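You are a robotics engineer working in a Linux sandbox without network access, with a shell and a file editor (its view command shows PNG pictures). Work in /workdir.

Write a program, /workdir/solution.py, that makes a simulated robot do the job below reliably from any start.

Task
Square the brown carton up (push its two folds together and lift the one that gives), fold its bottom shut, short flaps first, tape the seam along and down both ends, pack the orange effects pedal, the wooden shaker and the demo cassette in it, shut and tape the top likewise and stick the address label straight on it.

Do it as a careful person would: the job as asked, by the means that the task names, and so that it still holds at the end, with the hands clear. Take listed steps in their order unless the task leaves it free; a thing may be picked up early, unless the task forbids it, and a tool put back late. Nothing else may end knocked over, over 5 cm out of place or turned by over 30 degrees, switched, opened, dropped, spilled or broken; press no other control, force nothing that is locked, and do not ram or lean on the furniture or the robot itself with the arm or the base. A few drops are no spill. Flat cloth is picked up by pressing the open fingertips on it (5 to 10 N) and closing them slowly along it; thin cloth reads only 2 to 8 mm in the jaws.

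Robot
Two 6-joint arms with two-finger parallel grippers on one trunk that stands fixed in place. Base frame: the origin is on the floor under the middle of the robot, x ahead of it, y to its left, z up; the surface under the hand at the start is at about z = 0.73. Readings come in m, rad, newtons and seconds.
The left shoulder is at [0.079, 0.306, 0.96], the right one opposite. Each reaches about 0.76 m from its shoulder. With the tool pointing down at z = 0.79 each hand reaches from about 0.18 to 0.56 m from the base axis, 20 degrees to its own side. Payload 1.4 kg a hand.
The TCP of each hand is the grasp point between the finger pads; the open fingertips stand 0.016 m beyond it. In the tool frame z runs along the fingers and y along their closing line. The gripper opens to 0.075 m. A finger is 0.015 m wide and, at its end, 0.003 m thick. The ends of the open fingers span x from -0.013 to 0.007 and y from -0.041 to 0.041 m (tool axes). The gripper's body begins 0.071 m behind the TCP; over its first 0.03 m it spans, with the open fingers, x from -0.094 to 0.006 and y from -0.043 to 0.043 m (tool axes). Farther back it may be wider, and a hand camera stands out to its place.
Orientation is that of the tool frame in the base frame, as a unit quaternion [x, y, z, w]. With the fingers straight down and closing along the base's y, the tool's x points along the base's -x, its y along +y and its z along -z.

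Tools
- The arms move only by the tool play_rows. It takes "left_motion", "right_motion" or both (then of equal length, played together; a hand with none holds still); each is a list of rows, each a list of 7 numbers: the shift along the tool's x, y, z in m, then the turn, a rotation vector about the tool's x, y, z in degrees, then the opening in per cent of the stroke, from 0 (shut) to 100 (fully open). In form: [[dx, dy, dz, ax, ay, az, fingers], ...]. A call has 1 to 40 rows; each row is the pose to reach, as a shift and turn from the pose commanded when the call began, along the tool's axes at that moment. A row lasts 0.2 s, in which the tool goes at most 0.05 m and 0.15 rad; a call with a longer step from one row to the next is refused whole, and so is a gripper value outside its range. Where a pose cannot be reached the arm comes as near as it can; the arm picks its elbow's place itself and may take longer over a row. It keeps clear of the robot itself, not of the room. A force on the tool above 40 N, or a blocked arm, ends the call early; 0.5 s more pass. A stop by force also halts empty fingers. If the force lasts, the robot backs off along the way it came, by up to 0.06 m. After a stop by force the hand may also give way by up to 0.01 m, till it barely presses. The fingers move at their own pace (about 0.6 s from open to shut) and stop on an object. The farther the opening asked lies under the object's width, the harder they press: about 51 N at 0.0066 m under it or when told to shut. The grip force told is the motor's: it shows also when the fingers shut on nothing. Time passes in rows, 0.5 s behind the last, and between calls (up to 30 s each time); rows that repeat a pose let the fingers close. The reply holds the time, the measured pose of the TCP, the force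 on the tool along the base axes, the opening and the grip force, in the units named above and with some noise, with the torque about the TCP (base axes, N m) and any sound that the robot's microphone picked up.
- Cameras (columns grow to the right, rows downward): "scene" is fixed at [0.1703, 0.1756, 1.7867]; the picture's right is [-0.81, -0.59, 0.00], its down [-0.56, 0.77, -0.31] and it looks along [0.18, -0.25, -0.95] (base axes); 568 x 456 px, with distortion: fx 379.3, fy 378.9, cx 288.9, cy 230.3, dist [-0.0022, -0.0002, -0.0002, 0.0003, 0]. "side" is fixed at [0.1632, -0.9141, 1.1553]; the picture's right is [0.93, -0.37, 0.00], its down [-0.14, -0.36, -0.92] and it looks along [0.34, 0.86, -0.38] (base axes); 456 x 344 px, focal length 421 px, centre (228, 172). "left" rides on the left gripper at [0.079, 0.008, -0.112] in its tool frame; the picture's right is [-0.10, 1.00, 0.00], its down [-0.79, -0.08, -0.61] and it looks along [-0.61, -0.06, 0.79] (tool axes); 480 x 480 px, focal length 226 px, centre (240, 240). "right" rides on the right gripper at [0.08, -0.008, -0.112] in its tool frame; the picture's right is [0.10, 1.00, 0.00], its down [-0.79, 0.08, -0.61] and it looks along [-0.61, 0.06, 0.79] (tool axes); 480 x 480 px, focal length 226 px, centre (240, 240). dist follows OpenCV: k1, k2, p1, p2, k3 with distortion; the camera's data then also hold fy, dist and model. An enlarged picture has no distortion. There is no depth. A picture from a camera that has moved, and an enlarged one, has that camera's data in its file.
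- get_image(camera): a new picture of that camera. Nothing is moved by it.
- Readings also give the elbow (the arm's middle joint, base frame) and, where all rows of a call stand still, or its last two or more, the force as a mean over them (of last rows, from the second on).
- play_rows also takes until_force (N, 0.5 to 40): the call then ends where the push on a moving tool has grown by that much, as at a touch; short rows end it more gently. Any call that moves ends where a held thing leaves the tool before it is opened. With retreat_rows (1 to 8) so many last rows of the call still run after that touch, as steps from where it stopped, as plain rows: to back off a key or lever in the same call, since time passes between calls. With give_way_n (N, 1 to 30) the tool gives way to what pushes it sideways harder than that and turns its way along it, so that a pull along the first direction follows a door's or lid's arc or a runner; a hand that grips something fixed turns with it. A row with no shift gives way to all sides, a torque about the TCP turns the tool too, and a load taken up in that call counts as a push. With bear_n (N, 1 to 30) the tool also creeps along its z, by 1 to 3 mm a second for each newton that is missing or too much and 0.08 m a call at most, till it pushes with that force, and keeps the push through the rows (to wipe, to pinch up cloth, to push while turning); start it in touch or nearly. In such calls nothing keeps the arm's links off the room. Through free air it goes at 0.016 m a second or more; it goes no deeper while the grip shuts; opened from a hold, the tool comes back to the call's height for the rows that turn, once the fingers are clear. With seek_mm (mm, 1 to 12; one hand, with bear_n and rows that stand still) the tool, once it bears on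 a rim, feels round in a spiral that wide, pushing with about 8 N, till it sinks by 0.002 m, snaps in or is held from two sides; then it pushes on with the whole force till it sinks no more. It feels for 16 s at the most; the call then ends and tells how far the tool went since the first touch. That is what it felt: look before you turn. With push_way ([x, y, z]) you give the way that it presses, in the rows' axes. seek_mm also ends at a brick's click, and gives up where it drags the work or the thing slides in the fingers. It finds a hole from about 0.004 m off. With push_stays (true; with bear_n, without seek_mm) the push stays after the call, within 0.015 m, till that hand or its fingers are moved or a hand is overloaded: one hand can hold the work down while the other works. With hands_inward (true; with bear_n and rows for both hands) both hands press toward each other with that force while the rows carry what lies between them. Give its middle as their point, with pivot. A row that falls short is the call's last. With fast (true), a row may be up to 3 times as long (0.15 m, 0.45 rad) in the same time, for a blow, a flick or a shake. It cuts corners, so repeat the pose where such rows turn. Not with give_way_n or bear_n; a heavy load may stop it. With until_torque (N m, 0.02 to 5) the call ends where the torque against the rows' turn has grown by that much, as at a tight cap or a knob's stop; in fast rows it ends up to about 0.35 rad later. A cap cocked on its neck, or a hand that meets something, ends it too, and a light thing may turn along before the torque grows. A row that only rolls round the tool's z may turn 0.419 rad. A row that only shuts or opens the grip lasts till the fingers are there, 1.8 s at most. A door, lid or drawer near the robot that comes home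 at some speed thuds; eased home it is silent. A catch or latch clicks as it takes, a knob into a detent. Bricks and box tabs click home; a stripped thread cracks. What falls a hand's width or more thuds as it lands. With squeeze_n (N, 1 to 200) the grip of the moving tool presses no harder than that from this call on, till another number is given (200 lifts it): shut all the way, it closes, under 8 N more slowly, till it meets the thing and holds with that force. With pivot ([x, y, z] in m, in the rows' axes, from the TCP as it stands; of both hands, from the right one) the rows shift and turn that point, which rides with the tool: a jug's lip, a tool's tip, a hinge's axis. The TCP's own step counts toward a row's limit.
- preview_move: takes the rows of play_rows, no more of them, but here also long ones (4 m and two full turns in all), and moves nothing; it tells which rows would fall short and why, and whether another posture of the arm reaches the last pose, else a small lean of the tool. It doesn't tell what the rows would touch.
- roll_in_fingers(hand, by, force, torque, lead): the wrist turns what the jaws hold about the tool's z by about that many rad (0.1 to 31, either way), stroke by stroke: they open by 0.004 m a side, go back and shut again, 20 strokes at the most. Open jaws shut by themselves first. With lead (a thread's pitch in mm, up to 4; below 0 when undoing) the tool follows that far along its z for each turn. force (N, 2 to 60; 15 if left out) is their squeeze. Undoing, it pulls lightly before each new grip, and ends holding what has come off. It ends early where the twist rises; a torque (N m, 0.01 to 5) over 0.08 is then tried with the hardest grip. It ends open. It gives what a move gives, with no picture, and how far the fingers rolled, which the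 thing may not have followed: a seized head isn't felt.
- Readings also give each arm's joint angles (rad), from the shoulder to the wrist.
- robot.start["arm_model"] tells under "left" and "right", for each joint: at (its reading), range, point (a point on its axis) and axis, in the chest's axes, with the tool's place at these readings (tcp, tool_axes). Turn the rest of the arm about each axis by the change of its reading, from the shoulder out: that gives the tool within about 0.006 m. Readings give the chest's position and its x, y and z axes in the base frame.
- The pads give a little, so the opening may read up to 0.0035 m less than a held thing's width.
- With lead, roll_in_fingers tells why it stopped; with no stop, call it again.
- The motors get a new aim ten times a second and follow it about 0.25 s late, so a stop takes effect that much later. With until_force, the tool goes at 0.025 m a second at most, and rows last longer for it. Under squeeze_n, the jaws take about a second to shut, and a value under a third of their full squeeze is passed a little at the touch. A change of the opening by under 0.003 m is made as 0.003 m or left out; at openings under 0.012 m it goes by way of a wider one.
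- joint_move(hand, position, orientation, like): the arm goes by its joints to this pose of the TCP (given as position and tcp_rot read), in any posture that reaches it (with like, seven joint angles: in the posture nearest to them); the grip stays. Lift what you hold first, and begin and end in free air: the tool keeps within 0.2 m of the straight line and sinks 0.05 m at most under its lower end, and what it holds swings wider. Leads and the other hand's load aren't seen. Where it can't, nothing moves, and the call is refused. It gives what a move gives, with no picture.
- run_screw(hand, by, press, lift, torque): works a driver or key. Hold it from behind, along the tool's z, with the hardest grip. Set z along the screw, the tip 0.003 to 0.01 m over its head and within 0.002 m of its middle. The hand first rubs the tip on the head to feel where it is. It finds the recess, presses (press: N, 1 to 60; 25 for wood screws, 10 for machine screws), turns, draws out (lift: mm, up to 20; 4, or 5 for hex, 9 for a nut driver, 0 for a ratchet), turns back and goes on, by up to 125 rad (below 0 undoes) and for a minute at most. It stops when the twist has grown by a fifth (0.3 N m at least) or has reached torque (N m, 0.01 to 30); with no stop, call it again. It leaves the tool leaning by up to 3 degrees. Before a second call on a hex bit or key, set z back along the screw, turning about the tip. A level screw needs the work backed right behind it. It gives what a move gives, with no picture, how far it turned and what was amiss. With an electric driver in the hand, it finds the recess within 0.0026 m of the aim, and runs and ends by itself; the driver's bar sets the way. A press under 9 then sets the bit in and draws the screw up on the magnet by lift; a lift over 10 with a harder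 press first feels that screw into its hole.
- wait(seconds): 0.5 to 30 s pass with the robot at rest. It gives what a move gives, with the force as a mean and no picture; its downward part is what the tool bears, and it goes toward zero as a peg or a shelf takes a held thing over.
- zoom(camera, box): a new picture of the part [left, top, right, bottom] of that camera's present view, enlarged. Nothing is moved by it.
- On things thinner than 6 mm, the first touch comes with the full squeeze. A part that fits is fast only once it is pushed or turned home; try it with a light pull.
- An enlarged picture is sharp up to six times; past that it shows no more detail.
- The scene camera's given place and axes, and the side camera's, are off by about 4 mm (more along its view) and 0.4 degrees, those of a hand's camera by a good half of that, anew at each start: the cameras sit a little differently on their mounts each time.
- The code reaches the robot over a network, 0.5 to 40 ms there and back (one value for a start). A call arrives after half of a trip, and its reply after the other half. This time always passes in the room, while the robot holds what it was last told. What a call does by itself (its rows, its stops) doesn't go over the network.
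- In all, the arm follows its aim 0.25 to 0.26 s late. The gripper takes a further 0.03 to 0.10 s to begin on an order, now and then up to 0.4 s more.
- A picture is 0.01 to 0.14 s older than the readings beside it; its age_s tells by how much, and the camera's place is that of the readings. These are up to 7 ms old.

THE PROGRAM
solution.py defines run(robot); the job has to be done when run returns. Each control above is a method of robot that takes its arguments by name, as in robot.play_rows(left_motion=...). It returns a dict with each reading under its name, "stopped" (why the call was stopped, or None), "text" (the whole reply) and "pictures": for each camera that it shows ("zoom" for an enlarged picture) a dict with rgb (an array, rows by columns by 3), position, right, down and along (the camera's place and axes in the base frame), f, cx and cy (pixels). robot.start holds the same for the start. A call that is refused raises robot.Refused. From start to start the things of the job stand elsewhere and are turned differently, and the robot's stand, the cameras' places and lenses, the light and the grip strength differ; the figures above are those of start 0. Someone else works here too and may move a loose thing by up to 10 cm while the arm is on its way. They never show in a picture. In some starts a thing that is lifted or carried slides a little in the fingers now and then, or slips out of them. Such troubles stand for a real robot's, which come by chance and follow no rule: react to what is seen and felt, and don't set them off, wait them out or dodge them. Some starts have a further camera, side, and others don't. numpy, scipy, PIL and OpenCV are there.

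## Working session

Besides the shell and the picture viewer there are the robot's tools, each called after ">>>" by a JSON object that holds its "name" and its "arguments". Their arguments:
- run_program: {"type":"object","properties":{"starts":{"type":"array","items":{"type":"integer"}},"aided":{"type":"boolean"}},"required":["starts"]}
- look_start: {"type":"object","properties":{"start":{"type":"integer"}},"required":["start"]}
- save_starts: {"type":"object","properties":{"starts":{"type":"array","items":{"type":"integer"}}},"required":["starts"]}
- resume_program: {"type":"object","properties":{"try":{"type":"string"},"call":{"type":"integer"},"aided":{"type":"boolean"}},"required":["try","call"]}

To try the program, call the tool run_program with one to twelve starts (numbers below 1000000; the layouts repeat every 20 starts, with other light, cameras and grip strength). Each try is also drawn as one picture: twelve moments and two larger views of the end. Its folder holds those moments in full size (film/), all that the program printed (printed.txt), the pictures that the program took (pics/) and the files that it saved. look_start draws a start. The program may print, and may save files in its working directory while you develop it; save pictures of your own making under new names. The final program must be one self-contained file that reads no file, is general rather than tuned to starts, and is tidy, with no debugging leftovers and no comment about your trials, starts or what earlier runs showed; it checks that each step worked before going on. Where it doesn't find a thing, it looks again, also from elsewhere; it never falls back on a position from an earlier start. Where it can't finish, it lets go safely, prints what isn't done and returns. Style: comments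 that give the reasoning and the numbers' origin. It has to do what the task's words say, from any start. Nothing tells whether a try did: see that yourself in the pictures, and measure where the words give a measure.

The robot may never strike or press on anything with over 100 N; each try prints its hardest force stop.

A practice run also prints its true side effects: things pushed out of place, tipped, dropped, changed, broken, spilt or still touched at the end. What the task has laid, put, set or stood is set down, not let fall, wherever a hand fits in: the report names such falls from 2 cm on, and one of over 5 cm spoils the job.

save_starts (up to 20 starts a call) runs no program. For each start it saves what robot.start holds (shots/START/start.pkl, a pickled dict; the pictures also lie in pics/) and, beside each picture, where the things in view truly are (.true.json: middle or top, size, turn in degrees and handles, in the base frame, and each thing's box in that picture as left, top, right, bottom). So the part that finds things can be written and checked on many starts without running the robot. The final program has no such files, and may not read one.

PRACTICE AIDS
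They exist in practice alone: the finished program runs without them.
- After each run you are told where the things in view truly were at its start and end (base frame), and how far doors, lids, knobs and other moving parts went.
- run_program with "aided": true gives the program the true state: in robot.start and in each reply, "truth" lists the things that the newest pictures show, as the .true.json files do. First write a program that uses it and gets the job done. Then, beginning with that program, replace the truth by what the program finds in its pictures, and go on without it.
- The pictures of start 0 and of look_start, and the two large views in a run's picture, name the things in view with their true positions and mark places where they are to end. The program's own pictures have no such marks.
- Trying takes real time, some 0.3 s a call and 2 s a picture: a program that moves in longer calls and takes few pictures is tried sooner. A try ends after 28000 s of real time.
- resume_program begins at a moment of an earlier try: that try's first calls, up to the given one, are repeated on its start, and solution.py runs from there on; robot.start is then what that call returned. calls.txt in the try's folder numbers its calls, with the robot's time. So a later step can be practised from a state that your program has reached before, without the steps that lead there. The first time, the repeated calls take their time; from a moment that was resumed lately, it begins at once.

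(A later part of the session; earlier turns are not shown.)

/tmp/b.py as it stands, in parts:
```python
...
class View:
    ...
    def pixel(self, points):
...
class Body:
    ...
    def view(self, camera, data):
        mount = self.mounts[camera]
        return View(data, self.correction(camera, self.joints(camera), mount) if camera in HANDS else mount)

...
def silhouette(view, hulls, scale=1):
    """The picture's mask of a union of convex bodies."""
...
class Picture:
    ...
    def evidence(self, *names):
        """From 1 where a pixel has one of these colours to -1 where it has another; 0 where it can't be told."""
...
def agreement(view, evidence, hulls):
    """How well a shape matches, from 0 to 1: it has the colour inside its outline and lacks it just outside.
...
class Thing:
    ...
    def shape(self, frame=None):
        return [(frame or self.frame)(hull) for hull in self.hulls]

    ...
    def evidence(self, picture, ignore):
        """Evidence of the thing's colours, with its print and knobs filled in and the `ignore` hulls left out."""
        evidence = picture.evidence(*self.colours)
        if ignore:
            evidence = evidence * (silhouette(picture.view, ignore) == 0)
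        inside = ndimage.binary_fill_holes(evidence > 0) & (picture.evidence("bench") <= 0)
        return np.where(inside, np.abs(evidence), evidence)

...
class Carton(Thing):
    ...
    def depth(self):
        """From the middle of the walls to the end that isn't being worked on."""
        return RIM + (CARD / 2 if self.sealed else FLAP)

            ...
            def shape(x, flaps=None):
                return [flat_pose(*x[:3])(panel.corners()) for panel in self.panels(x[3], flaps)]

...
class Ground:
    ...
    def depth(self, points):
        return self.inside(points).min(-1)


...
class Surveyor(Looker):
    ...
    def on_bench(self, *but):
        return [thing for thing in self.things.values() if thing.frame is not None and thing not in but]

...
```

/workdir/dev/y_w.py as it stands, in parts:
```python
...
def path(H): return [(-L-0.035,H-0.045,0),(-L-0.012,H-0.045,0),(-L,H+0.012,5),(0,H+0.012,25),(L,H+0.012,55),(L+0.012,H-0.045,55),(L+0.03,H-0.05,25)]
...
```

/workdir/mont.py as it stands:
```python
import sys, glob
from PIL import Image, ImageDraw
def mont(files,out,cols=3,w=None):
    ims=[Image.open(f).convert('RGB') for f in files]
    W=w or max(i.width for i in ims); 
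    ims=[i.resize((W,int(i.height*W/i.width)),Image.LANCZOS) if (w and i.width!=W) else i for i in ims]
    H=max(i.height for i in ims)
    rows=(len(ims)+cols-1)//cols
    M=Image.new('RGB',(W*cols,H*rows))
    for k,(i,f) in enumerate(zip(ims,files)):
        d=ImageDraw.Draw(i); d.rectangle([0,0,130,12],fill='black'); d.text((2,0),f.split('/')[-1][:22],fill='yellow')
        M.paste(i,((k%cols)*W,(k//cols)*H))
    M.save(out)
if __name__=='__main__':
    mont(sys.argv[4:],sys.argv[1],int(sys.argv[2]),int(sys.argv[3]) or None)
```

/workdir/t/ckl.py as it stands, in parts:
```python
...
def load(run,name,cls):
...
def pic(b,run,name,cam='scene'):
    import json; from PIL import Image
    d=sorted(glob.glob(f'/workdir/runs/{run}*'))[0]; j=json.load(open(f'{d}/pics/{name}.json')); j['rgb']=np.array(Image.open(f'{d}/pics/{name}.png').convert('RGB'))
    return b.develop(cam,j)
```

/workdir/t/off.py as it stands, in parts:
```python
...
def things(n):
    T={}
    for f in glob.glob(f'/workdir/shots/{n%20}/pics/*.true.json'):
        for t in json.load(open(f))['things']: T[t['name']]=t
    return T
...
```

```bash
cd /workdir; d=runs/112_start56/pics; python3 mont.py v/a.png 3 520 $d/078_scene.png $d/079_zoom.png $d/080_zoom.png $d/081_scene.png $d/000_left.png $d/000_side.png; ls $d | grep png | sed -n 1,22p | tr '\n' ' '
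```

```text
000_left.png 000_right.png 000_scene.png 000_side.png 005_scene.png 006_scene.png 007_zoom.png 008_zoom.png 012_left.png 015_left.png 019_left.png 023_left.png 026_left.png 030_left.png 037_right.png 041_right.png 044_right.png 048_right.png 052_right.png 057_right.png 061_zoom.png 062_zoom.png 
```

View /workdir/v/a.png

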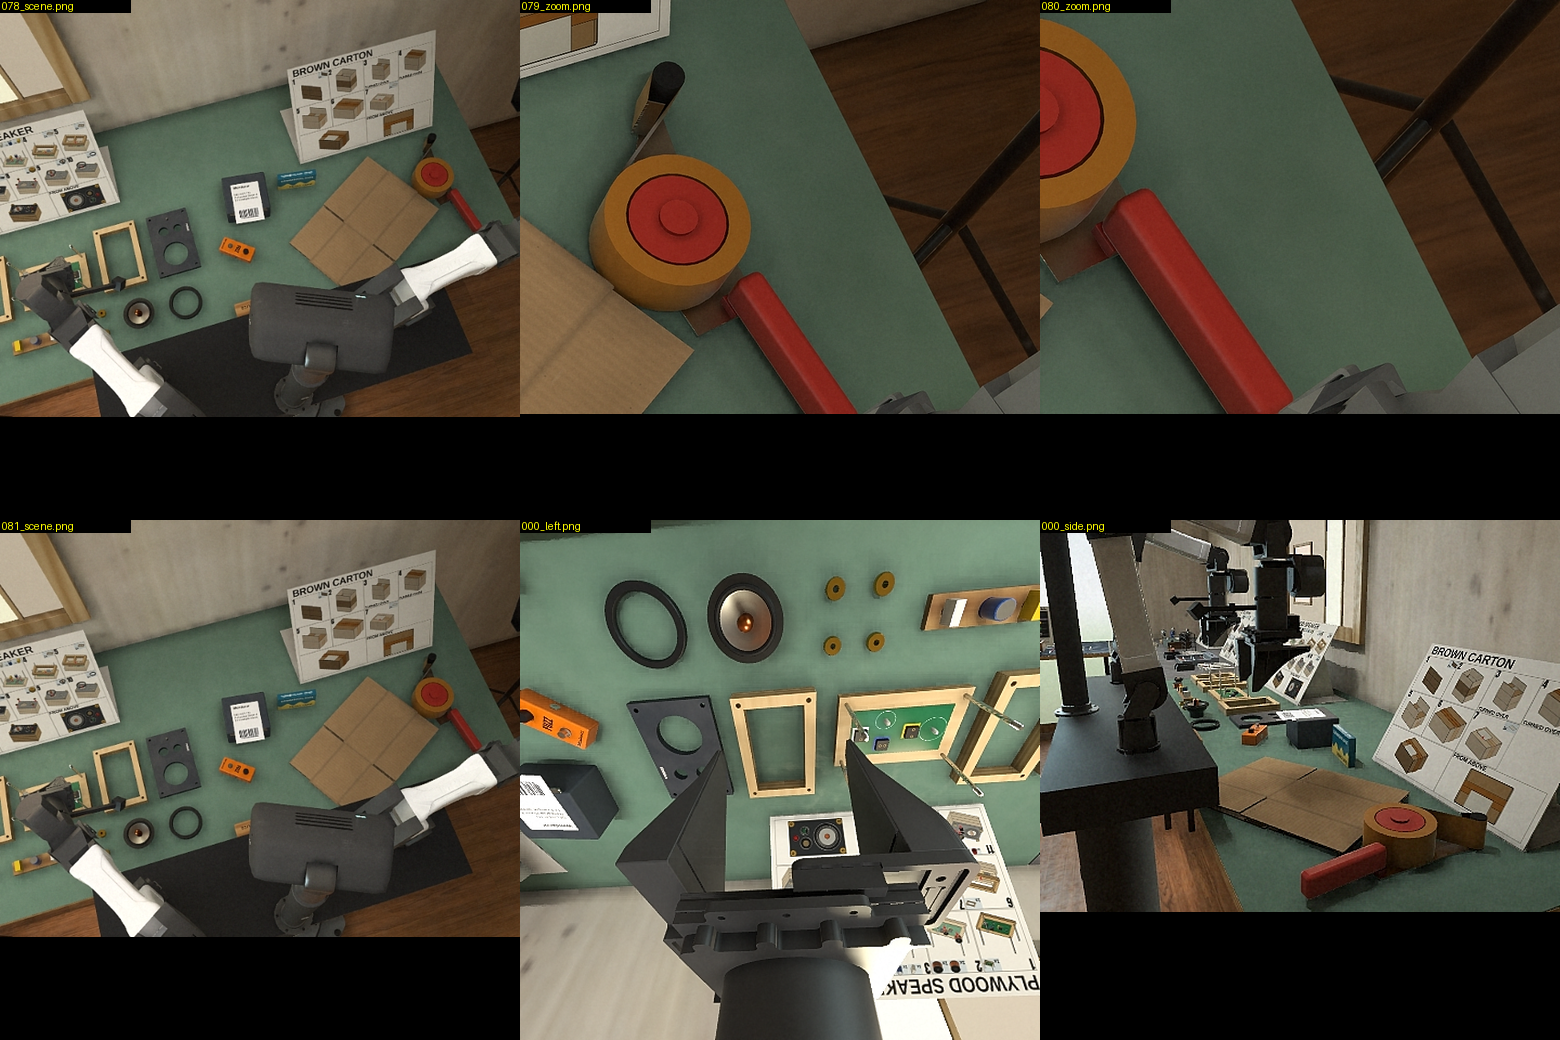

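```bash
cd /workdir/t; cat > p32.py <<'EOF'
from ckl import *
from q_job import *
import sys, json
def stats(run):
    b=load(run,'survey',Worker); d=glob.glob(f'/workdir/runs/{run}*')[0]
    names=sorted(os.path.basename(f)[:-4] for f in glob.glob(d+'/pics/*.png'))
    last=[i for i,n in enumerate(names) if n.endswith('right')and i>4][5]
    zs=[n for n in names[last:last+22] if 'zoom' in n]
    pics=[pic(b,run,n) for n in zs]
    out=[]
    for t in list(b.things.values())[1:]:
        others=[h for o in b.on_bench(t) for h in o.shape()]
        best=None
        for p in pics:
            px=p.view.pixel(np.vstack(t.shape())); 
            if ((px>-5)&(px<p.view.size+5)).all():
                a=silhouette(p.view,t.shape()).sum()
                if best is None or a>best[0]: best=(a,p)
        if best is None: out.append(f'{t.name[:3]} none'); continue
        p=best[1]; e=t.evidence(p,others)
        sh=[(e[silhouette(p.view,[h])>0]>0).mean() for h in t.shape()]
        out.append(f"{t.name[:3]} {np.round(sh,2)} m{agreement(p.view,e,t.shape()):.2f} d{b.ground.depth(np.vstack(t.shape())).min():.3f}")
    print(run,*out,flush=True)
for r in sys.argv[1:]: 
    try: stats(r)
    except Exception as e: print(r,'err',e)
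EOF
python3 p32.py $(ls ../runs | grep '^112') & python3 p32.py $(ls ../runs | grep '^10[78]') > /tmp/o2; wait; cat /tmp/o2
```

```text
112_start40 eff [0.82] m0.96 d0.098 cas [0.83] m0.86 d0.273 tap [0.9  0.81] m0.95 d0.094 lab [1.] m1.00 d0.290 sha [0.97] m0.97 d0.142
112_start46 eff [0.89] m0.99 d0.033 cas [0.88] m0.91 d0.327 tap [0.89 0.83] m0.95 d0.084 lab [1.] m1.00 d0.205 sha [0.97] m0.98 d0.051
112_start47 eff [0.79] m0.95 d0.021 cas [0.65] m0.71 d0.268 tap [0.82 0.8 ] m0.95 d0.063 lab [0.99] m1.00 d0.223 sha [0.97] m0.97 d0.120
112_start55 eff [0.83] m0.97 d0.165 cas [0.85] m0.90 d0.269 tap [0.79 0.81] m0.94 d0.041 lab [0.99] m1.00 d0.260 sha [0.99] m0.99 d0.021
112_start56 eff [0.76] m0.92 d0.165 cas [0.86] m0.89 d0.323 tap [0.86 0.8 ] m0.94 d0.062 lab [0.99] m0.99 d0.252 sha [0.06] m0.93 d-0.029
112_start57 eff [0.9] m0.98 d0.101 cas [0.87] m0.90 d0.318 tap none lab [1.] m1.00 d0.243 sha [0.98] m0.99 d0.035
112_start58 eff [0.78] m0.89 d0.095 cas [0.81] m0.87 d0.294 tap [0.84 0.67] m0.96 d0.093 lab [0.99] m1.00 d0.261 sha [0.97] m0.99 d0.154
112_start59 eff [0.8] m0.95 d0.087 cas [0.88] m0.92 d0.284 tap [0.86 0.82] m0.94 d0.088 lab [1.] m1.00 d0.211 sha [0.97] m0.97 d0.138
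112_start63 eff [0.82] m0.96 d0.164 cas [0.84] m0.88 d0.305 tap [0.89 0.83] m0.95 d0.070 lab [1.] m1.00 d0.268 sha [0.97] m0.97 d0.161
112_start65 eff [0.78] m0.94 d0.014 cas [0.86] m0.89 d0.320 tap [0.8  0.77] m0.95 d0.070 lab [0.99] m0.98 d0.243 sha [0.98] m0.88 d0.112
112_start72 eff [0.83] m0.96 d0.267 cas [0.76] m0.80 d0.285 tap [0.84 0.72] m0.95 d0.060 lab [1.] m1.00 d0.148 sha [0.97] m0.97 d0.034
112_start76 eff [0.77] m0.94 d0.163 cas [0.86] m0.89 d0.321 tap [0.86 0.67] m0.95 d0.064 lab [0.99] m0.99 d0.250 sha [0.98] m0.98 d0.026
107_start16 eff [0.76] m0.93 d0.159 cas [0.86] m0.88 d0.320 tap none lab [0.99] m1.00 d0.246 sha [0.95] m0.98 d0.023
107_start17 eff [0.83] m0.96 d0.098 cas [0.86] m0.90 d0.322 tap [0.83 0.8 ] m0.94 d0.072 lab [0.99] m0.99 d0.241 sha [0.97] m0.97 d0.033
107_start20 eff [0.85] m0.97 d0.097 cas [0.65] m0.74 d0.274 tap [0.89 0.82] m0.95 d0.107 lab [1.] m1.00 d0.288 sha [0.97] m0.96 d0.140
107_start21 eff [0.79] m0.95 d0.204 cas [0.87] m0.91 d0.306 tap [0.84 0.79] m0.94 d0.087 lab [0.99] m1.00 d0.271 sha [0.98] m0.99 d0.036
107_start26 eff [0.85] m0.97 d0.029 cas [0.89] m0.92 d0.330 tap [0.87 0.83] m0.94 d0.084 lab [0.99] m1.00 d0.201 sha [0.97] m0.97 d0.048
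107_start27 eff [0.86] m0.98 d0.018 cas [0.84] m0.88 d0.287 tap [0.86 0.81] m0.95 d0.065 lab [1.] m1.00 d0.221 sha [0.98] m0.98 d0.116
107_start35 eff [0.83] m0.96 d0.164 cas [0.9] m0.92 d0.271 tap [0.87 0.82] m0.95 d0.041 lab [0.99] m1.00 d0.258 sha [0.99] m0.99 d0.019
107_start38 eff [0.84] m0.98 d0.099 cas [0.82] m0.86 d0.287 tap [0.9  0.82] m0.95 d0.084 lab [0.94] m0.69 d0.112 sha [0.98] m0.98 d0.159
107_start43 eff [0.85] m0.97 d0.164 cas [0.86] m0.90 d0.310 tap none lab [0.99] m1.00 d0.268 sha [0.97] m0.97 d0.161
107_start52 eff [0.81] m0.95 d0.268 cas [0.81] m0.85 d0.276 tap [0.85 0.7 ] m0.95 d0.025 lab [1.] m1.00 d0.148 sha [0.97] m0.97 d0.033
107_start53 eff [0.75] m0.93 d0.301 cas [0.69] m0.74 d0.307 tap [0.84 0.8 ] m0.94 d0.088 lab [0.99] m0.99 d0.246 sha [0.97] m0.97 d0.093
107_start9 eff [0.82] m0.94 d0.283 cas [0.86] m0.90 d0.321 tap [0.88 0.41] m0.97 d0.071 lab [1.] m1.00 d0.243 sha [0.99] m0.99 d0.136
108_start21 eff [0.78] m0.95 d0.204 cas [0.87] m0.91 d0.306 tap [0.84 0.79] m0.94 d0.087 lab [0.99] m1.00 d0.272 sha [0.98] m0.99 d0.036
108_start22 eff [0.76] m0.94 d0.078 cas [0.86] m0.90 d0.311 tap [0.92 0.82] m0.95 d0.100 lab [1.] m1.00 d0.229 sha [0.97] m0.95 d0.103
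108_start24 eff [0.81] m0.95 d0.162 cas [0.88] m0.92 d0.292 tap [0.84 0.81] m0.95 d0.041 lab [1.] m1.00 d0.257 sha [0.98] m0.98 d0.023
108_start25 eff [0.81] m0.96 d0.013 cas [0.87] m0.91 d0.322 tap [0.83 0.8 ] m0.95 d0.070 lab [0.99] m0.99 d0.239 sha [0.99] m0.88 d0.110
108_start28 eff [0.85] m0.97 d0.055 cas [0.85] m0.89 d0.327 tap [0.85 0.82] m0.94 d0.070 lab [0.99] m1.00 d0.242 sha [0.97] m0.97 d0.272
108_start29 eff [0.84] m0.95 d0.283 cas [0.88] m0.92 d0.319 tap none lab [1.] m1.00 d0.243 sha [0.99] m0.98 d0.135
108_start31 eff [0.84] m0.97 d0.039 cas [0.83] m0.88 d0.326 tap [0.84 0.81] m0.95 d0.098 lab [1.] m1.00 d0.258 sha [0.97] m0.98 d0.150
108_start34 eff [0.77] m0.95 d0.061 cas [0.88] m0.92 d0.312 tap [0.89 0.81] m0.95 d0.080 lab [0.99] m1.00 d0.261 sha [0.98] m0.98 d0.199
108_start36 eff [0.74] m0.92 d0.155 cas [0.87] m0.90 d0.319 tap [0.89 0.79] m0.94 d0.055 lab [1.] m1.00 d0.242 sha [0.99] m0.99 d0.019
108_start39 eff [0.66] m0.53 d0.082 cas [0.6] m0.65 d0.285 tap [0.87 0.8 ] m0.95 d0.088 lab [0.99] m0.98 d0.258 sha [0.97] m0.98 d0.140
108_start53 eff [0.75] m0.94 d0.295 cas [0.69] m0.74 d0.300 tap [0.84 0.8 ] m0.94 d0.092 lab [0.99] m0.99 d0.241 sha [0.97] m0.97 d0.089
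108_start70 eff [0.91] m0.99 d0.052 cas [0.86] m0.89 d0.268 tap [0.89 0.81] m0.95 d0.090 lab [0.99] m0.99 d0.262 sha [0.98] m0.98 d0.141
```

```bash
cd /workdir; sed -n 1,16p runs/112_start40/log.txt | cut -c1-160; sed -n 78,90p runs/112_start40/calls.txt; ls runs/112_start40/pics | grep png | sed -n 34,52p | tr '\n' ' '
```

```text
errors eff [ 2. -1.] -0.1 sha [ 4. -2.] -0.5 cas [-0. -4.] 0.2 lab [ 2. -3.] -0.0 tap [-1.  0.] -1.7
MARK survey call 65 t=86 real 84 MB 201
places [  0.38  -0.22 -66.  ] [ 0.8  -0.11]
[66 t=86] track 0.99 [  0.437  -0.22  -69.969] 88 [0. 0. 0. 0.] | true th=-819  [0.436, -0.219, 0.732] -69 0 
arrange 37 0.47 -0.03 [0.99, 0.99, 1.0, 0.62, 1.0, 1.0]
shift tape gun right 3.0 [ 0.5112 -0.5259  6.3497] [ 0.6 -0.6  0. ]
confirm tape gun 0.78 [ 7.5 -4.9 -0.1]
[74 t=112] taken tape gun right 0.0217 [ 0.5  -0.   -0.87]
spread -0.022 [ 1.   0.9 -1. ] [ 0.7  0.9 -1. ] 0.06 0.0 0
confirm carton 0.5 [-0.6  4.2 -1.3]
[94 t=148]   !! stopped in row 3 (left hand): the force on the tool passed its limit at 40 N (the readings are from after the 
landed left 0.0002 [-0.109 -0.022  0.003]
landed right 0.0029 [ 0.265 -0.021  0.007]
[100 t=155] push 4 0 [-0.102 -0.026  0.006] [ 0.258 -0.022  0.008]
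[101 t=157] push 10 0 [-0.101 -0.027  0.007] [ 0.256 -0.022  0.007]
[102 t=158] push 13 0 [-0.101 -0.027  0.008] [ 0.254 -0.022  0.013]
78 116.6 s play_rows
79 118.1 s play_rows
80 119.7 s play_rows
81 121.0 s play_rows
82 125.4 s play_rows
83 125.4 s zoom
84 125.7 s zoom
85 129.9 s play_rows
86 131.0 s wait
87 131.0 s get_image
88 137.7 s play_rows
89 138.6 s play_rows
90 144.2 s play_rows
072_zoom.png 073_zoom.png 074_scene.png 075_zoom.png 076_zoom.png 077_scene.png 079_zoom.png 086_right.png 101_zoom.png 102_zoom.png 105_right.png 110_right.png 129_zoom.png 133_zoom.png 137_right.png 139_zoom.png 140_zoom.png 159_zoom.png 164_zoom.png 
```

```bash
cd /workdir; head -1 runs/107_start38/log.txt; grep -h "^errors" runs/1[01]*/log.txt | awk '{gsub(/[][]/,""); m=0; for(i=2;i<=NF;i++){v=$i+0; if(v<0)v=-v; if(v>m)m=v}; if(m>7)print}' ; d=runs/112_start40/pics; python3 mont.py v/a.png 3 520 $d/077_scene.png $d/101_zoom.png $d/102_zoom.png
```

```text
errors eff [2. 4.] -0.3 sha [3. 3.] -0.0 cas [1. 2.] 0.2 lab [173. -94.] -8.1 tap [1. 6.] -0.9
errors eff  0. -4. 0.1 sha -172. -505. 46.3 cas -1. -3. 1.4 lab -1. -5. 0.3 tap  1. -1. -0.1
errors eff -2. -9. 0.8 sha -1. -9. 0.1 cas -3. -8. 0.6 lab -2. -9. 0.1
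errors eff   4. -10. -0.4 sha   3. -10. -0.1 cas  1. -7. -0.3 lab  1. -9. 0.2 tap  4. -7. 0.7
errors eff -2. -8. 0.9 sha -1. -8. 0.1 cas -3. -8. 0.6 lab -2. -8. 0.0
errors eff 2. 4. -0.3 sha 3. 3. -0.0 cas 1. 2. 0.2 lab 173. -94. -8.1 tap 1. 6. -0.9
errors eff -3. -7. -0.5 sha  1. -8. -0.7 cas -2. -6. 1.1 lab -0. -8. -0.6 tap -1. -3. -0.8
errors eff -1. -9. 22.0 sha  5. -8. -0.7 cas  2. -7. 3.1 lab  2. -9. -0.3 tap  2. -4. -0.8
errors eff -2. -7. 0.1 sha  1. -8. -0.6 cas -2. -6. 1.1 lab -1. -9. -0.3 tap -1. -3. -0.9
errors eff -0.  5. 1.1 sha 1. 5. -0.2 cas -1.  7. 0.4 lab 0. 6. -0.1 tap 1. 9. -0.7
errors eff -1. -1. -0.1 sha  108. -787. -89.6 cas -1.  1. 1.2 lab -2.  0. 0.5 tap 3. 3. -0.7
```

View /workdir/v/a.png

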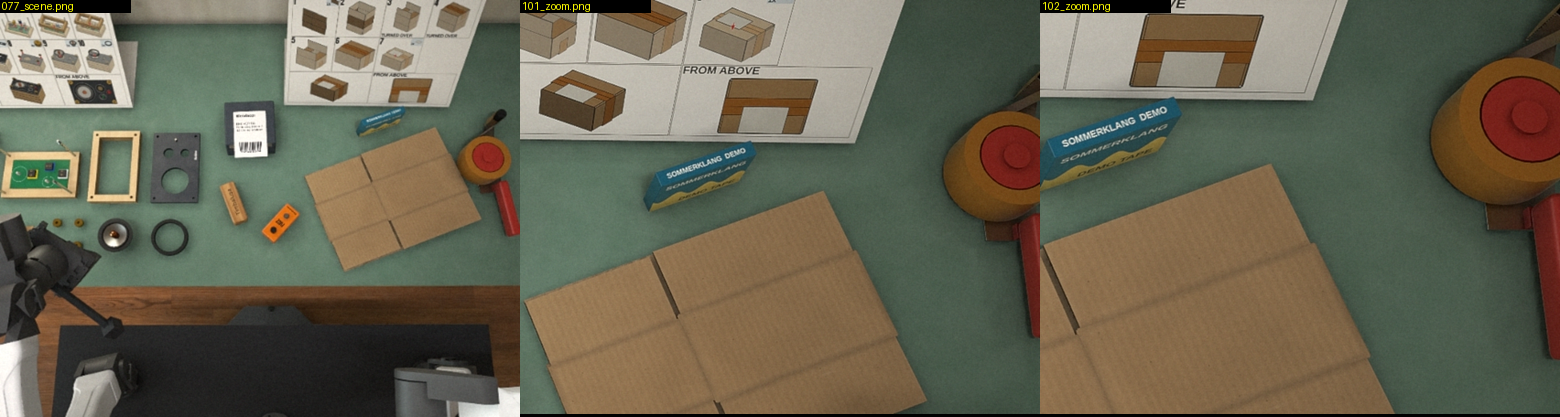

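```bash
cd /workdir; cat src/c_space.py; cat t/ed.py; cat runs/107_start38/marks.txt | tr '\n' ' '
```

```text
from b_body import *

TIP = 0.016  # the fingertips stand this far beyond the TCP
CUBE = np.array(list(itertools.product((-1.0, 1.0), repeat=3)))


def tipped(point, R):
    """The TCP pose that puts the fingertips' end at `point`."""
    return Pose(point - TIP * R[..., 2], R)


def by_tip(point, along, camera_side):
    return tipped(point, aim(along, camera_side))


def hand_balls(opening):
    """The gripper as balls (x, y, z, radius) in the tool frame, for an opening in m. The fingertips come first."""
    balls = []
    # A finger is a wedge: flat on the camera's side, widening toward -x, thickening outward.
    for back, width, thick in ((0.003, 0.010, 0.003), (0.012, 0.020, 0.005), (0.024, 0.031, 0.007),
                               (0.038, 0.043, 0.013), (0.052, 0.056, 0.020), (0.066, 0.078, 0.026),
                               (0.082, 0.102, 0.030)):
        r = thick / 2
        balls += [(x, side * (opening / 2 + r), TIP - back, r) for side in (-1, 1)
                  for x in np.linspace(0.007 - r, 0.007 - width + r, 2 if back < 0.02 else 4)]
    balls += [(x, y, -0.088, 0.014) for x in (-0.007, -0.032, -0.057, -0.082) for y in (-0.03, 0.03)]
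    balls += [(x, 0, -0.088, 0.014) for x in (-0.007, -0.044, -0.082)]
    balls += [(-0.08, 0, -0.11, 0.016)] + [(-0.044, 0, z, 0.031) for z in (-0.115, -0.14, -0.166)]
    balls += [(x, 0, -0.127, 0.010) for x in (0.0, 0.02, 0.04, 0.06)] + [(0.085, 0, -0.126, 0.022)]
    return np.array(balls)


# The robot keeps its hands off its own body by a coarser shape: these balls, and one of 74 mm round the wrist's pitch joint.
# They were fitted to what preview_move refuses, which they miss by 8 mm at the most.
GUARD = np.array([(-0.027, 0, -0.038, 0.087), (-0.037, 0, -0.065, 0.096), (0.088, 0, -0.122, 0.045), (-0.043, 0, -0.162, 0.062)])


def sized(points, radii):
    return np.concatenate([points, np.broadcast_to(np.asarray(radii, float)[..., None], points.shape[:-1] + (1,))], -1)


def placed(balls, pose):
    return sized(pose(balls[:, :3]), balls[:, 3])


def arm_balls(arm, q, carried):
    """Balls in the base frame: first those `carried` in the tool frame, then the arm's links."""
    pose, points, _ = arm.chain(q)
    shoulder, elbow, pitch, yaw = (points[..., i, :] for i in (1, 2, 3, 4))
    wrist = pose(arm.wrist)
    motor = unit(yaw - wrist)  # the wrist yaw motor sits beside the hand, on its axis
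    links = [(elbow + (pitch - elbow) * s, 0.045 - 0.008 * s) for s in np.linspace(0, 1, 7)]
    links += [(shoulder + (elbow - shoulder) * s, 0.04) for s in (0.5, 0.75)]
    links += [(wrist + motor * 0.055, 0.036), ((wrist + pitch) / 2 + motor * 0.045, 0.034)]
    links = sized(np.stack([p for p, _ in links], -2), [r for _, r in links])
    return np.concatenate([placed(carried, pose), links], -2)


class Block:
    """A box that stands for a thing the arms must keep off."""

    def __init__(self, name, frame, size):
        self.name, self.frame, self.half = name, frame, np.array(size, float) / 2

    def distance(self, points):
        d = np.abs((points - self.frame.p) @ self.frame.R) - self.half
        outside = np.maximum(d, 0)
        return np.sqrt(dot(outside, outside)) + np.minimum(d.max(-1), 0)

    def corners(self):
        return self.frame(CUBE * self.half)

    def within(self, parent, name=None):
        """This block, given in the frame `parent`, in the frame that `parent` is given in."""
        return Block(name or self.name, parent * self.frame, 2 * self.half)

    def balls(self, radius):
        """The box's shell as balls of this radius, in the parent frame."""
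        inner = np.maximum(self.half - 0.8 * radius, 0)
        axes = [np.linspace(-h, h, int(np.ceil(h / radius * 1.2)) + 1) for h in inner]
        points = xyz(*grid(*axes))
        return sized(self.frame(points[(np.abs(points) >= inner - 1e-9).any(-1)]), radius)


def span(xs, ys, zs, name=""):
    """The block between these limits."""
    limits = np.array([xs, ys, zs], float)
    return Block(name, Pose(limits.mean(1)), np.ptp(limits, axis=1))


class Cloud:
    """Balls as an obstacle: the other arm and what it holds."""

    def __init__(self, name, balls):
        radii = np.ceil(balls[:, 3] / 0.004 - 0.25) * 0.004  # a few sizes, each with its search tree
        self.name, self.trees = name, [(KDTree(balls[radii == radius, :3]), radius) for radius in np.unique(radii)]

    def distance(self, points):
        return np.min([tree.query(points)[0] - radius for tree, radius in self.trees], 0)


def gaps(balls, obstacles):
    """Each ball's gap to the nearest obstacle, up to 0.1 m."""
    least = np.full(balls.shape[:-1], 0.1)
    flat = balls.reshape(-1, 4)
    low, high = flat[:, :3].min(0, initial=9), flat[:, :3].max(0, initial=-9)
    for thing in obstacles:
        if thing.distance((low + high) / 2) < np.linalg.norm(high - low) / 2 + 0.1:
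            least = np.minimum(least, thing.distance(balls[..., :3]) - balls[..., 3])
    return least


def in_parts(function, *stacks, size=400):
    """A function's values for long stacks of arguments, taken a part at a time to spare the memory."""
    return np.concatenate([function(*(stack[k:k + size] for stack in stacks)) for k in range(0, len(stacks[0]), size)])


def clearance(balls, obstacles):
    if balls.ndim == 3 and balls.size > 400000:
        return in_parts(lambda some: gaps(some, obstacles).min(-1), balls, size=1 + 100000 // balls.shape[1])
    return gaps(balls, obstacles).min(-1)


def orientations(most=70, step=10, rolls=24):
    """A grid of tool axes that lean up to `most` degrees from straight down."""
    leans = [turn(heading(azimuth), lean) for lean in np.arange(0, most + 1, step)
             for azimuth in np.linspace(0, 360, max(1, round(360 * sin(lean) / step)), endpoint=False)]
    upright = aim(-UP, heading(np.arange(rolls) * 360 / rolls))
    return (np.array(leans)[:, None] @ upright).reshape(-1, 3, 3)


def find_way(start, goal, free, low, high, rng):
    """A list of joint angles from start to goal with `free` straight moves between them (two growing trees)."""
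    if free(start, goal):
        return [start, goal]
    trees = [([start], [None]), ([goal], [None])]
    for k in range(600):
        (nodes, parents), (others, _) = trees[k % 2], trees[1 - k % 2]
        middle = start + (goal - start) * rng.random()
        target = np.clip(middle + rng.normal(size=6) * vec(0.6, 0.6, 0.6, 0.6, 0.5, 0.6) * (0.5 + k / 200), low, high)
        near = int(np.linalg.norm(np.array(nodes) - target, axis=1).argmin())
        step = target - nodes[near]
        new = nodes[near] + step * min(1, 0.6 / np.linalg.norm(step))
        if not free(nodes[near], new):
            continue
        nodes.append(new)
        parents.append(near)
        meet = int(np.linalg.norm(np.array(others) - new, axis=1).argmin())
        if free(new, others[meet]):
            halves = []
            for (points, links), i in zip(trees, (len(nodes) - 1, meet)[::1 - 2 * (k % 2)]):
                halves.append([])
                while i is not None:
                    halves[-1].append(points[i])
                    i = links[i]
            way = halves[0][::-1] + halves[1]
            short = [way[0]]
            while len(way) > 1:
                way = way[next(i for i in range(len(way) - 1, 0, -1) if i == 1 or free(way[0], way[i])):]
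                short.append(way[0])
            return short
    return None


class Mover(Body):
    """A body that knows what stands around it and plans its moves."""

    def __init__(self, robot):
        super().__init__(robot)
        self.load = {h: np.zeros((0, 4)) for h in HANDS}  # what each hand holds, as balls in the tool frame
        self.rng = np.random.default_rng(0)
        x, z = self.arm["left"].base[[0, 2]]
        # The plate that carries the arms, the mast between them and the arms' pedestals.
        self.trunk = [span((x - 0.16, x + 0.1), (-0.412, 0.412), (z - 0.17, z - 0.117), "plate"),
                      Block("mast", Pose((x - 0.09, 0, z + 0.36)), (0.12, 0.12, 0.96))]
        self.trunk += [Block("pedestal", Pose(self.arm[h].base - 0.04 * UP), (0.08, 0.08, 0.16)) for h in HANDS]
        self.core = [span((-0.2, x + 0.078), (-0.412, 0.412), (0, z - 0.117))]  # what GUARD has to stay off
        self.core += [Block("pedestal", Pose(self.arm[h].base - 0.02 * UP), (0.055, 0.055, 0.09)) for h in HANDS]

    def carried(self, hand, opening=None):
        opening = self.grip[hand] if opening is None else opening
        return np.vstack([hand_balls(opening), self.load[hand]])

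    def body_gap(self, hand, q):
        """How much nearer to its body the robot would let an arm come."""
        pose, points, _ = self.arm[hand].chain(q)
        return clearance(np.concatenate([placed(GUARD, pose), sized(points[..., 3:4, :], 0.074)], -2), self.core) - 0.004

    def guard(self, hand, command):
        """An arm as the robot takes it when it keeps the two apart: as commanded and read, fingers open, links 14 mm thicker.

        That agrees with preview_move to about 15 mm.
        """
        balls = arm_balls(self.read[hand], self.arm[hand].solve(command)[0], hand_balls(0.075)[np.r_[0:48:3, 48:68]])
        balls[..., -11:, 3] += 0.014
        return balls

    def other(self, hand):
        """The other arm as an obstacle."""
        h = HANDS[hand == "left"]
        return Cloud(h + " arm", np.vstack([arm_balls(self.arm[h], self.joints(h), self.carried(h))[20:],
                                            placed(self.guard(h, self.cmd[h]), self.arm[hand].mount)]))

    def ease(self, hand, poses, far, near=(), opening=None):
        """How well poses suit the arm: 1 with 0.35 rad to every joint's stop and 3 cm of room, 0 at the limit.

        What the fingers work on is `near`: to that, the gap need only grow with the distance from their tips.
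        """
        if poses.p.size > 3 * 800:
            return in_parts(lambda k: self.ease(hand, poses[k], far, near, opening), np.arange(len(poses.p)), size=800)
        q, margin = self.arm[hand].solve(poses)
        balls = arm_balls(self.arm[hand], q, self.carried(hand, opening))
        room = np.minimum(clearance(balls, list(far) + self.trunk), self.body_gap(hand, q)) / 0.03
        back = np.linalg.norm(balls[..., 8:, :3] - poses(0, 0, TIP)[..., None, :], axis=-1)
        close = (gaps(balls[..., 8:, :], near) / np.minimum(0.3 * back, 0.025)).min(-1)
        return np.minimum(np.minimum(room, close), margin / 0.35)

    def travel(self, hand, goal, obstacles, speed=0.24):
        """Take a hand to a pose through free air, 3 cm clear of everything where its ends allow that."""
        arm, carried = self.arm[hand], self.carried(hand, max(self.width(hand), self.grip[hand]))
        obstacles = list(obstacles) + self.trunk + [self.other(hand)]
        (start, _), (end, margin) = arm.solve(self.cmd[hand]), arm.solve(goal)
        if margin < -0.02:
            raise Failed(f"the {hand} arm does not reach its goal")

        def room(q):
            return np.minimum(clearance(arm_balls(arm, q, carried), obstacles), self.body_gap(hand, q) + 0.01)

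        ends = np.array([start, end])
        tight = room(ends)

        def between(a, b, step):
            return np.linspace(a, b, int(np.abs(b - a).max() / step) + 2)

        for wanted in (0.03, 0.015, 0.006):
            def free(a, b):
                q = between(a, b, 0.05)
                away = np.abs(q[:, None] - ends).max(-1)
                need = np.minimum((tight - 0.003 + 0.06 * away).min(-1), wanted)
                return (room(q) >= need).all()

            way = find_way(start, end, free, arm.low + 0.05, arm.high - 0.05, self.rng)
            if way:
                break
        else:
            raise Failed(f"no free way for the {hand} arm")
        fine = arm.chain(np.vstack([between(a, b, 0.01)[1:] for a, b in zip(way, way[1:])]))[0]
        poses = [self.cmd[hand]]
        for k in range(1, len(fine.p)):
            far, angle = poses[-1].gap(fine[k])
            if far > 0.2 * speed or angle > 0.14:
                poses.append(fine[k - 1])
        self.glide({hand: poses[1:] + [goal]}, speed=0.25, spin=42)
def sub(p,*pairs):
    p='/workdir/src/'+p; s=open(p).read()
    for a,b in pairs:
        if isinstance(a,tuple): i=s.index(a[0]); a=s[i:s.index(a[1],i)] if a[1] else s[i:]
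        assert s.count(a)==1,(p,a,s.count(a))
        s=s.replace(a,b)
    open(p,'w').write(s)
survey 68 86.30_1.7553_0.9040 square 125 183.90_1.6970_1.0973 stand 135 215.30_1.6971_1.0242 close1 243 398.40_1.6051_1.1132 seal1 339 584.40_1.6904_0.9241 turn 367 662.10_1.7278_1.0106 pedal 387 694.50_1.7279_1.2594 shaker 422 744.40_1.5503_1.2762 cassette 463 811.80_1.6118_1.2990 close2 548 943.30_1.6143_1.0204 seal2 623 1095.50_1.5498_0.9219 label 683 1182.80_1.6533_1.0148 tidy 705 1209.60_1.6530_0.8782 
```

```bash
cd /workdir; grep -n "MARK close1" runs/112_start47/log.txt; awk '/MARK close1/{f=1} f' runs/112_start47/log.txt | grep -v "roll \|peek\|^  File\|^    " | cut -c1-190 | head -50; sed -n 1,60p t/dry.py
```

```text
114:MARK close1 call 236 t=384 real 134 MB 253
MARK close1 call 236 t=384 real 134 MB 253
arrange 0 0.41 1.12 [1.0, 1.0, 1.0, 0.41, 1.0, 1.0, 1.0]
confirm tape gun 0.99 [ 2.5 -1.8 -0.2]
[245 t=397] taken tape gun right 0.0218 [ 0.26 -0.   -0.97]
holder 0.88 [ 0.71 -0.   -0.71]
flaps hold it up 14.0 [90. 74. 49. 49.]
anchor [0.4] [  0.06 -45.    65.     0.  ]
[300 t=509] track 0.99 [  0.411  -0.238 -61.355] 90 [90. 90. 90. 90.] | true th=90 rbf=87 [0.342, -0.274, 0.856] -61 90 err [ 2. -1.  0.] -0.4
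tape [[-0.3, -0.1, -0.4, 0.2, -0.0, 0.7, -2.1, -2.2, -3.4, -1.1, -2.8, 0.8, -0.2, 0.9, -0.2, 1.2, 0.1], [-1.7, -4.4, -4.5, -6.3, -5.0, -6.6, -12.8, -13.8, -12.9, -15.0, -14.3, -7.5, -5.4, -8
tape [[0.1, -0.0, -0.0], [-0.1, -0.0, 0.0]]
tape [[-0.1, -0.1, -0.0], [-0.2, 0.0, 0.0]]
arrange 0 0.57 1.25 [1.0, 1.0, 0.96, 0.57, 1.0, 1.0, 1.0]
confirm tape gun 0.98 [7.4 3.7 0.8]
[321 t=544] taken tape gun right 0.0218 [ 0.26 -0.   -0.97]
[322 t=545]   !! stopped in row 5 (right hand): the held thing left the tool; the commanded pose is now the measured one
[328 t=553] track 0.99 [  0.411  -0.239 -61.292] 91 [90. 90. 90. 90.] | true th=90 bbf=53 fbf=53 lbf=95 rbf=87 [0.342, -0.274, 0.856] -61 90 err [ 2. -2.  1.] -0.3
tape [[-0.3, 0.3, -0.1, 0.8, -0.1, 1.1, -2.8, -1.0, -2.4, -0.8, -2.2, 1.1, 0.1, 1.0, 0.1, 0.9, 0.5], [-2.2, -5.6, -5.5, -7.6, -5.6, -7.9, -15.2, -15.1, -11.5, -16.4, -15.6, -7.8, -5.7, -7.9,
tape [[0.0, 0.0, -0.1], [0.0, 0.1, 0.1]]
tape [[-0.0, -0.2, -0.1], [-0.2, -0.0, 0.1]]
arrange 0 0.56 1.25 [1.0, 1.0, 0.96, 0.56, 1.0, 1.0, 1.0]
TROUBLE     self.seal()
a_base.Cramped: the tape gun can't be moved

[345 t=587] track 0.99 [  0.411  -0.239 -61.197] 90 [90. 90. 90. 90.] | true th=90 bbf=53 fbf=53 lbf=95 rbf=87 [0.342, -0.274, 0.856] -61 90 err [ 2. -2.  1.] -0.2
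places [  0.41   -0.22  -61.197] [ 0.95 -0.1 ]
arrange 36 1.0 1.6 [1.0, 1.0, 1.0, 1.0]
drag [  0.4111  -0.2386 -61.1974] [  0.41    -0.22   -61.1974] 210 -15
[354 t=607] track 0.99 [  0.424  -0.21  -64.589] 90 [90. 90. 90. 90.] | true th=90 bbf=53 fbf=53 lbf=94 rbf=87 [0.353, -0.24, 0.856] -64 90 err [ 1. -2.  1.] -0.6
places [  0.424  -0.21  -64.589] [-1.9 -1.9]
places [  0.39   -0.23  -64.589] [ 0.6  -0.32]
arrange 41 1.0 1.6 [1.0, 1.0, 1.0, 1.0]
drag [  0.4239  -0.2097 -64.5889] [  0.39    -0.23   -64.5889] 240 -15
[363 t=626] track 0.99 [  0.414  -0.21  -66.627] 90 [90. 90. 90. 90.] | true th=90 bbf=53 fbf=48 lbf=94 rbf=88 ftf=6 [0.34, -0.238, 0.856] -66 90 err [ 3. -2.  1.] -0.6
places [  0.414  -0.21  -66.627] [-1.46 -1.46]
places [  0.38  -0.24 -66.  ] [ 0.4  -0.51]
arrange 41 1.0 1.6 [1.0, 1.0, 1.0, 1.0]
drag [  0.4137  -0.2099 -66.6267] [  0.38  -0.24 -66.  ] 240 -15
[372 t=644] track 0.99 [  0.397  -0.228 -66.803] 89 [90. 90. 90. 90.] | true th=89 bbf=53 fbf=49 lbf=94 rbf=88 ftf=6 [0.323, -0.255, 0.856] -67 90 err [ 4. -2.  1.] 0.2
places [  0.397  -0.228 -66.803] [-1.02 -1.02]
places [  0.38  -0.24 -66.  ] [ 0.4  -0.59]
arrange 36 1.0 1.6 [1.0, 1.0, 1.0, 1.0]
drag [  0.3975  -0.2275 -66.8029] [  0.38  -0.24 -66.  ] 210 -15
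[381 t=662] track 0.99 [  0.39   -0.229 -64.198] 88 [90. 90. 90. 90.] | true th=89 bbf=53 fbf=53 lbf=94 rbf=88 ftf=7 [0.318, -0.258, 0.856] -64 90 err [ 2. -2.  1.] -0.2
tape [[-0.1, -0.1, -0.0, 0.2, -0.1, -0.3, -3.3, -3.8, -2.2, -2.7, -0.0, -0.2, -0.0, -0.1, -0.2, -0.0, 0.3], [-1.7, -3.5, -4.6, -4.9, -4.5, -4.8, -11.7, -13.5, -11.1, -13.2, -12.1, -4.3, -4.0
tape [[-0.0, -0.0, 0.0], [0.0, 0.1, 0.1]]
tape [[-0.1, -0.1, 1.2], [-0.1, -0.2, -0.2]]
arrange 0 0.31 1.05 [1.0, 1.0, 0.92, 0.31, 1.0, 1.0, 1.0]
TROUBLE     self.seal()
a_base.Cramped: the tape gun can't be moved

"""Planning-only run: python3 dry.py layout[:seed] ...   (V=1 for the whole log)"""
import os
os.environ['OPENBLAS_NUM_THREADS']=os.environ['OMP_NUM_THREADS']='1'
from ckl import *
import traceback, copy, resource
import q_job
from q_job import *
q_job.traceback=traceback
V=int(os.environ.get('V',0))
OUT=[]
def P(f): x=place_of(f); return f'({x[0]*1000:.0f},{x[1]*1000:.0f},{x[2]:.0f})'
def lg(*a):
    if V>1 or V and a[0] in('arrange','places','fold','spread','stand','anchor','holder','stow','label','swing'): print('    ',*a)
    if a[0]=='shift': OUT.append(f'{a[1][-6:]}:{a[2][0]}{a[3]}->({a[5][0]*1000:.0f},{a[5][1]*1000:.0f},{a[5][2]:.0f})')
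    if a[0]=='TROUBLE': OUT.append('TROUBLE:'+a[1].strip().split('\n')[-1][-40:])
    if a[0]=='uncover': OUT.append(f'uncover{a[1]}/{a[2]}/{a[3]}')
    if a[0]=='spread': OUT.append(f'spread{a[4]},{a[5]},{a[6]}')
    if a[0]=='drag': OUT.append(f'drag->({a[2][0]*1000:.0f},{a[2][1]*1000:.0f},{a[2][2]:.0f})')
    if a[0]=='arrange' and a[2]<0.2: OUT.append(f'[{sys._getframe(2).f_code.co_name} {a[2]}]')
    if a[0]=='anchor' and a[1][0]<0.1: OUT.append(f'[anchor {a[1][0]}]')
    if a[0]=='holder' and a[1]<0.2: OUT.append(f'[holder {a[1]}]')
    if a[0]=='stow' and a[4]<0.2: OUT.append(f'[stow {a[4]}]')
builtins.log=lg; builtins.carton_truth=lambda b:''
_push=Kinematics.pushing
class Dry(Worker):
    def move(s,paths,**o):
        paths={h:[getattr(p,'true',p) for p in (v if isinstance(v,(list,tuple)) else [v])] for h,v in paths.items()}
        return super().move(paths,**o)
    def force(s,h): return vec(0,0,5)
    def land(s,h,p): s.move({h:p}); return 0.0
    def allowed(s,p): return True
    def taped(s): s.tape_look=vec(2,0); return True
    def seam_contrast(s): return np.zeros((5,2))
    def labelled(s): return True
    def look(s,*a): return types.SimpleNamespace(view=types.SimpleNamespace(rgb=0))
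    def hold_shut(s,top):
        try: super().hold_shut(top)
        except Failed as e:
            if 'held shut' not in str(e): raise
    def on_feeder(s): return False
    def jog(s,mm,deg):
        c=s.carton; c.frame=c.frame*Pose(np.r_[s.noise.normal(size=2)*mm/1000*s.nz,0],turn(UP,s.noise.normal()*deg*s.nz))
    def spread(s,q): super().spread(q); s.jog(8,3)
    def stand_up(s,*a): super().stand_up(*a); s.jog(8,3)
    def fold(s,k,t): r=super().fold(k,t); s.jog(5,2); return r
    def tape(s): super().tape(); s.jog(8,3)
    def swing(s,p):
        super().swing(p); s.jog(8,2)
        if s.lie: s.carton.frame*=Pose((0,-0.11,0)); s.carton.reshape(stance='lying')
def pushing(self,pose,*loads):
    c=_push(self,pose,*loads); c.true=pose; return c
Kinematics.pushing=pushing
def state(n):
    run,ground,things=pickle.load(open(f'/workdir/st/{n}.pkl','rb'))
    b=load(run,'survey',Dry); b.ground,b.things,b.carton=ground,things,things['carton']; things['tape gun'].bother=1.2; ground.blocks.append(ground.beside()); return b
def why(b,hand,pose,opening,near):
    arm=b.arm[hand]; q,m=arm.solve(pose); balls=arm_balls(arm,q,b.carried(hand,opening))
    r={f"{o.name}.{i}:":float(clearance(balls,[o])/0.03) for i,o in enumerate(b.fixed()+b.trunk)}; r['core']=float(b.body_gap(hand,q)/0.03)
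    r[f'joint{np.minimum(q-arm.low,arm.high-q).argmin()}']=float(m/0.35); r['near']=float(b.ease(hand,pose,[],[BENCH_TOP]+near,opening))+1e-6
    k=min(r,key=r.get); return f'{hand[0]}:{k}{r[k]:.2f}'
```

```bash
cd /workdir; ls runs/112_start47 | grep -v "^pk" | head -20; ls runs/112_start47/pics | grep png | awk -F_ '$1>395 && $1<440' | tr '\n' ' '; grep -n "shift tape gun" runs/112_start47/log.txt | head; sed -n 60,120p t/dry.py
```

```text
calls.txt
film
film.png
log.txt
marks.txt
peeks.txt
pics
printed.txt
solution.py
trk068.pkl
trk068.png
trk123.pkl
trk123.png
trk134.pkl
trk134.png
trk136.pkl
trk136.png
trk158.pkl
trk158.png
trk181.pkl
397_zoom.png 403_zoom.png 406_zoom.png 413_zoom.png 416_zoom.png 422_zoom.png 425_zoom.png 426_zoom.png 430_left.png 436_right.png 6:shift tape gun right 4.49 [ 0.423  -0.5548 -4.9747] [ 0.54 -0.58 30.  ]
    k=min(r,key=r.get); return f'{hand[0]}:{k}{r[k]:.2f}'
_arr=Handler.arrange
def arr(s,stations,liking,*sw):
    worth,ease=s.judge(stations,*sw); k=int((worth+liking).argmax())
    if ease[k]<0.15: OUT.append('{'+' '.join(why(s,h,p[k],w,n) for h,p,w,n in stations)+('' if not sw else ' swept '+str(min((round(float(clearance(sw[0][sw[1][k] if sw[1:] else k],[o]))/0.03,2),o.name) for o in s.fixed()+s.trunk)))+'}')
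    return _arr(s,stations,liking,*sw)
Handler.arrange=arr
_tv=Mover.travel
def tv(s,hand,goal,obstacles,speed=0.24):
    try: return _tv(s,hand,goal,obstacles,speed)
    except Failed:
        for p in (s.cmd[hand],goal):
            q,m=s.arm[hand].solve(p); B=arm_balls(s.arm[hand],q,s.carried(hand))
            r=sorted((round(1000*float(clearance(B,[o]))),o.name) for o in list(obstacles)+s.trunk+[s.other(hand)])
            OUT.append(f'<{np.round(q,1)} m{m:.2f} {r[:2]} core {1000*s.body_gap(hand,q):.0f}>')
        raise
Mover.travel=tv
TAGS='survey square stand close1 seal1 turn pedal shaker cassette close2 seal2 label tidy'.split()
def dry(n,seed=0,upto=None):
    b=state(n)
    if b is None: return
    b.noise=np.random.default_rng(seed); b.nz=seed>0; b.lie=seed%3==2; t=time.time(); OUT.clear(); ok=True
    if V: print({k:P(v.frame) for k,v in b.things.items()})
    for tag,(_,step) in list(zip(TAGS,b.steps()))[1:]:
        if tag==upto: return b
        m=len(OUT)
        if V: print('  ',tag)
        try:
            e=b.attempt(step)
            if e: raise e
        except Exception as e:
            OUT.append('FAILED '+' '.join(f.name for f in traceback.extract_tb(e.__traceback__)[-4:])+': '+str(e)); ok=False
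            if V: traceback.print_exc()
        if tag in('stand','turn') or not ok: OUT.append('@'+P(b.carton.frame))
        if len(OUT)>m: OUT.insert(m,'|'+tag)
        if not ok: break
    print(f'{n}:{seed} {"ok" if ok else "BAD"} {time.time()-t:.0f}s {resource.getrusage(0).ru_maxrss//1024}MB',*OUT,flush=True)
    return b
def one(a): dry(*map(int,a.split(':')))
if __name__=='__main__':
    from multiprocessing import Pool
    with Pool(2,maxtasksperchild=1) as p: p.map(one,sys.argv[1:],1)
```

```bash
cd /workdir; ls runs/112_start47/pics | grep png | awk -F_ '$1>355 && $1<400' | tr '\n' ' '; d=runs/112_start47/pics; python3 mont.py v/a.png 3 520 $(ls $d/*.png | awk -F/ '{split($NF,a,"_"); if(a[1]>368 && a[1]<388) print}' | head -6)
```

```text
358_right.png 367_zoom.png 368_zoom.png 369_zoom.png 370_zoom.png 374_left.png 380_right.png 387_zoom.png 394_zoom.png 397_zoom.png 
```

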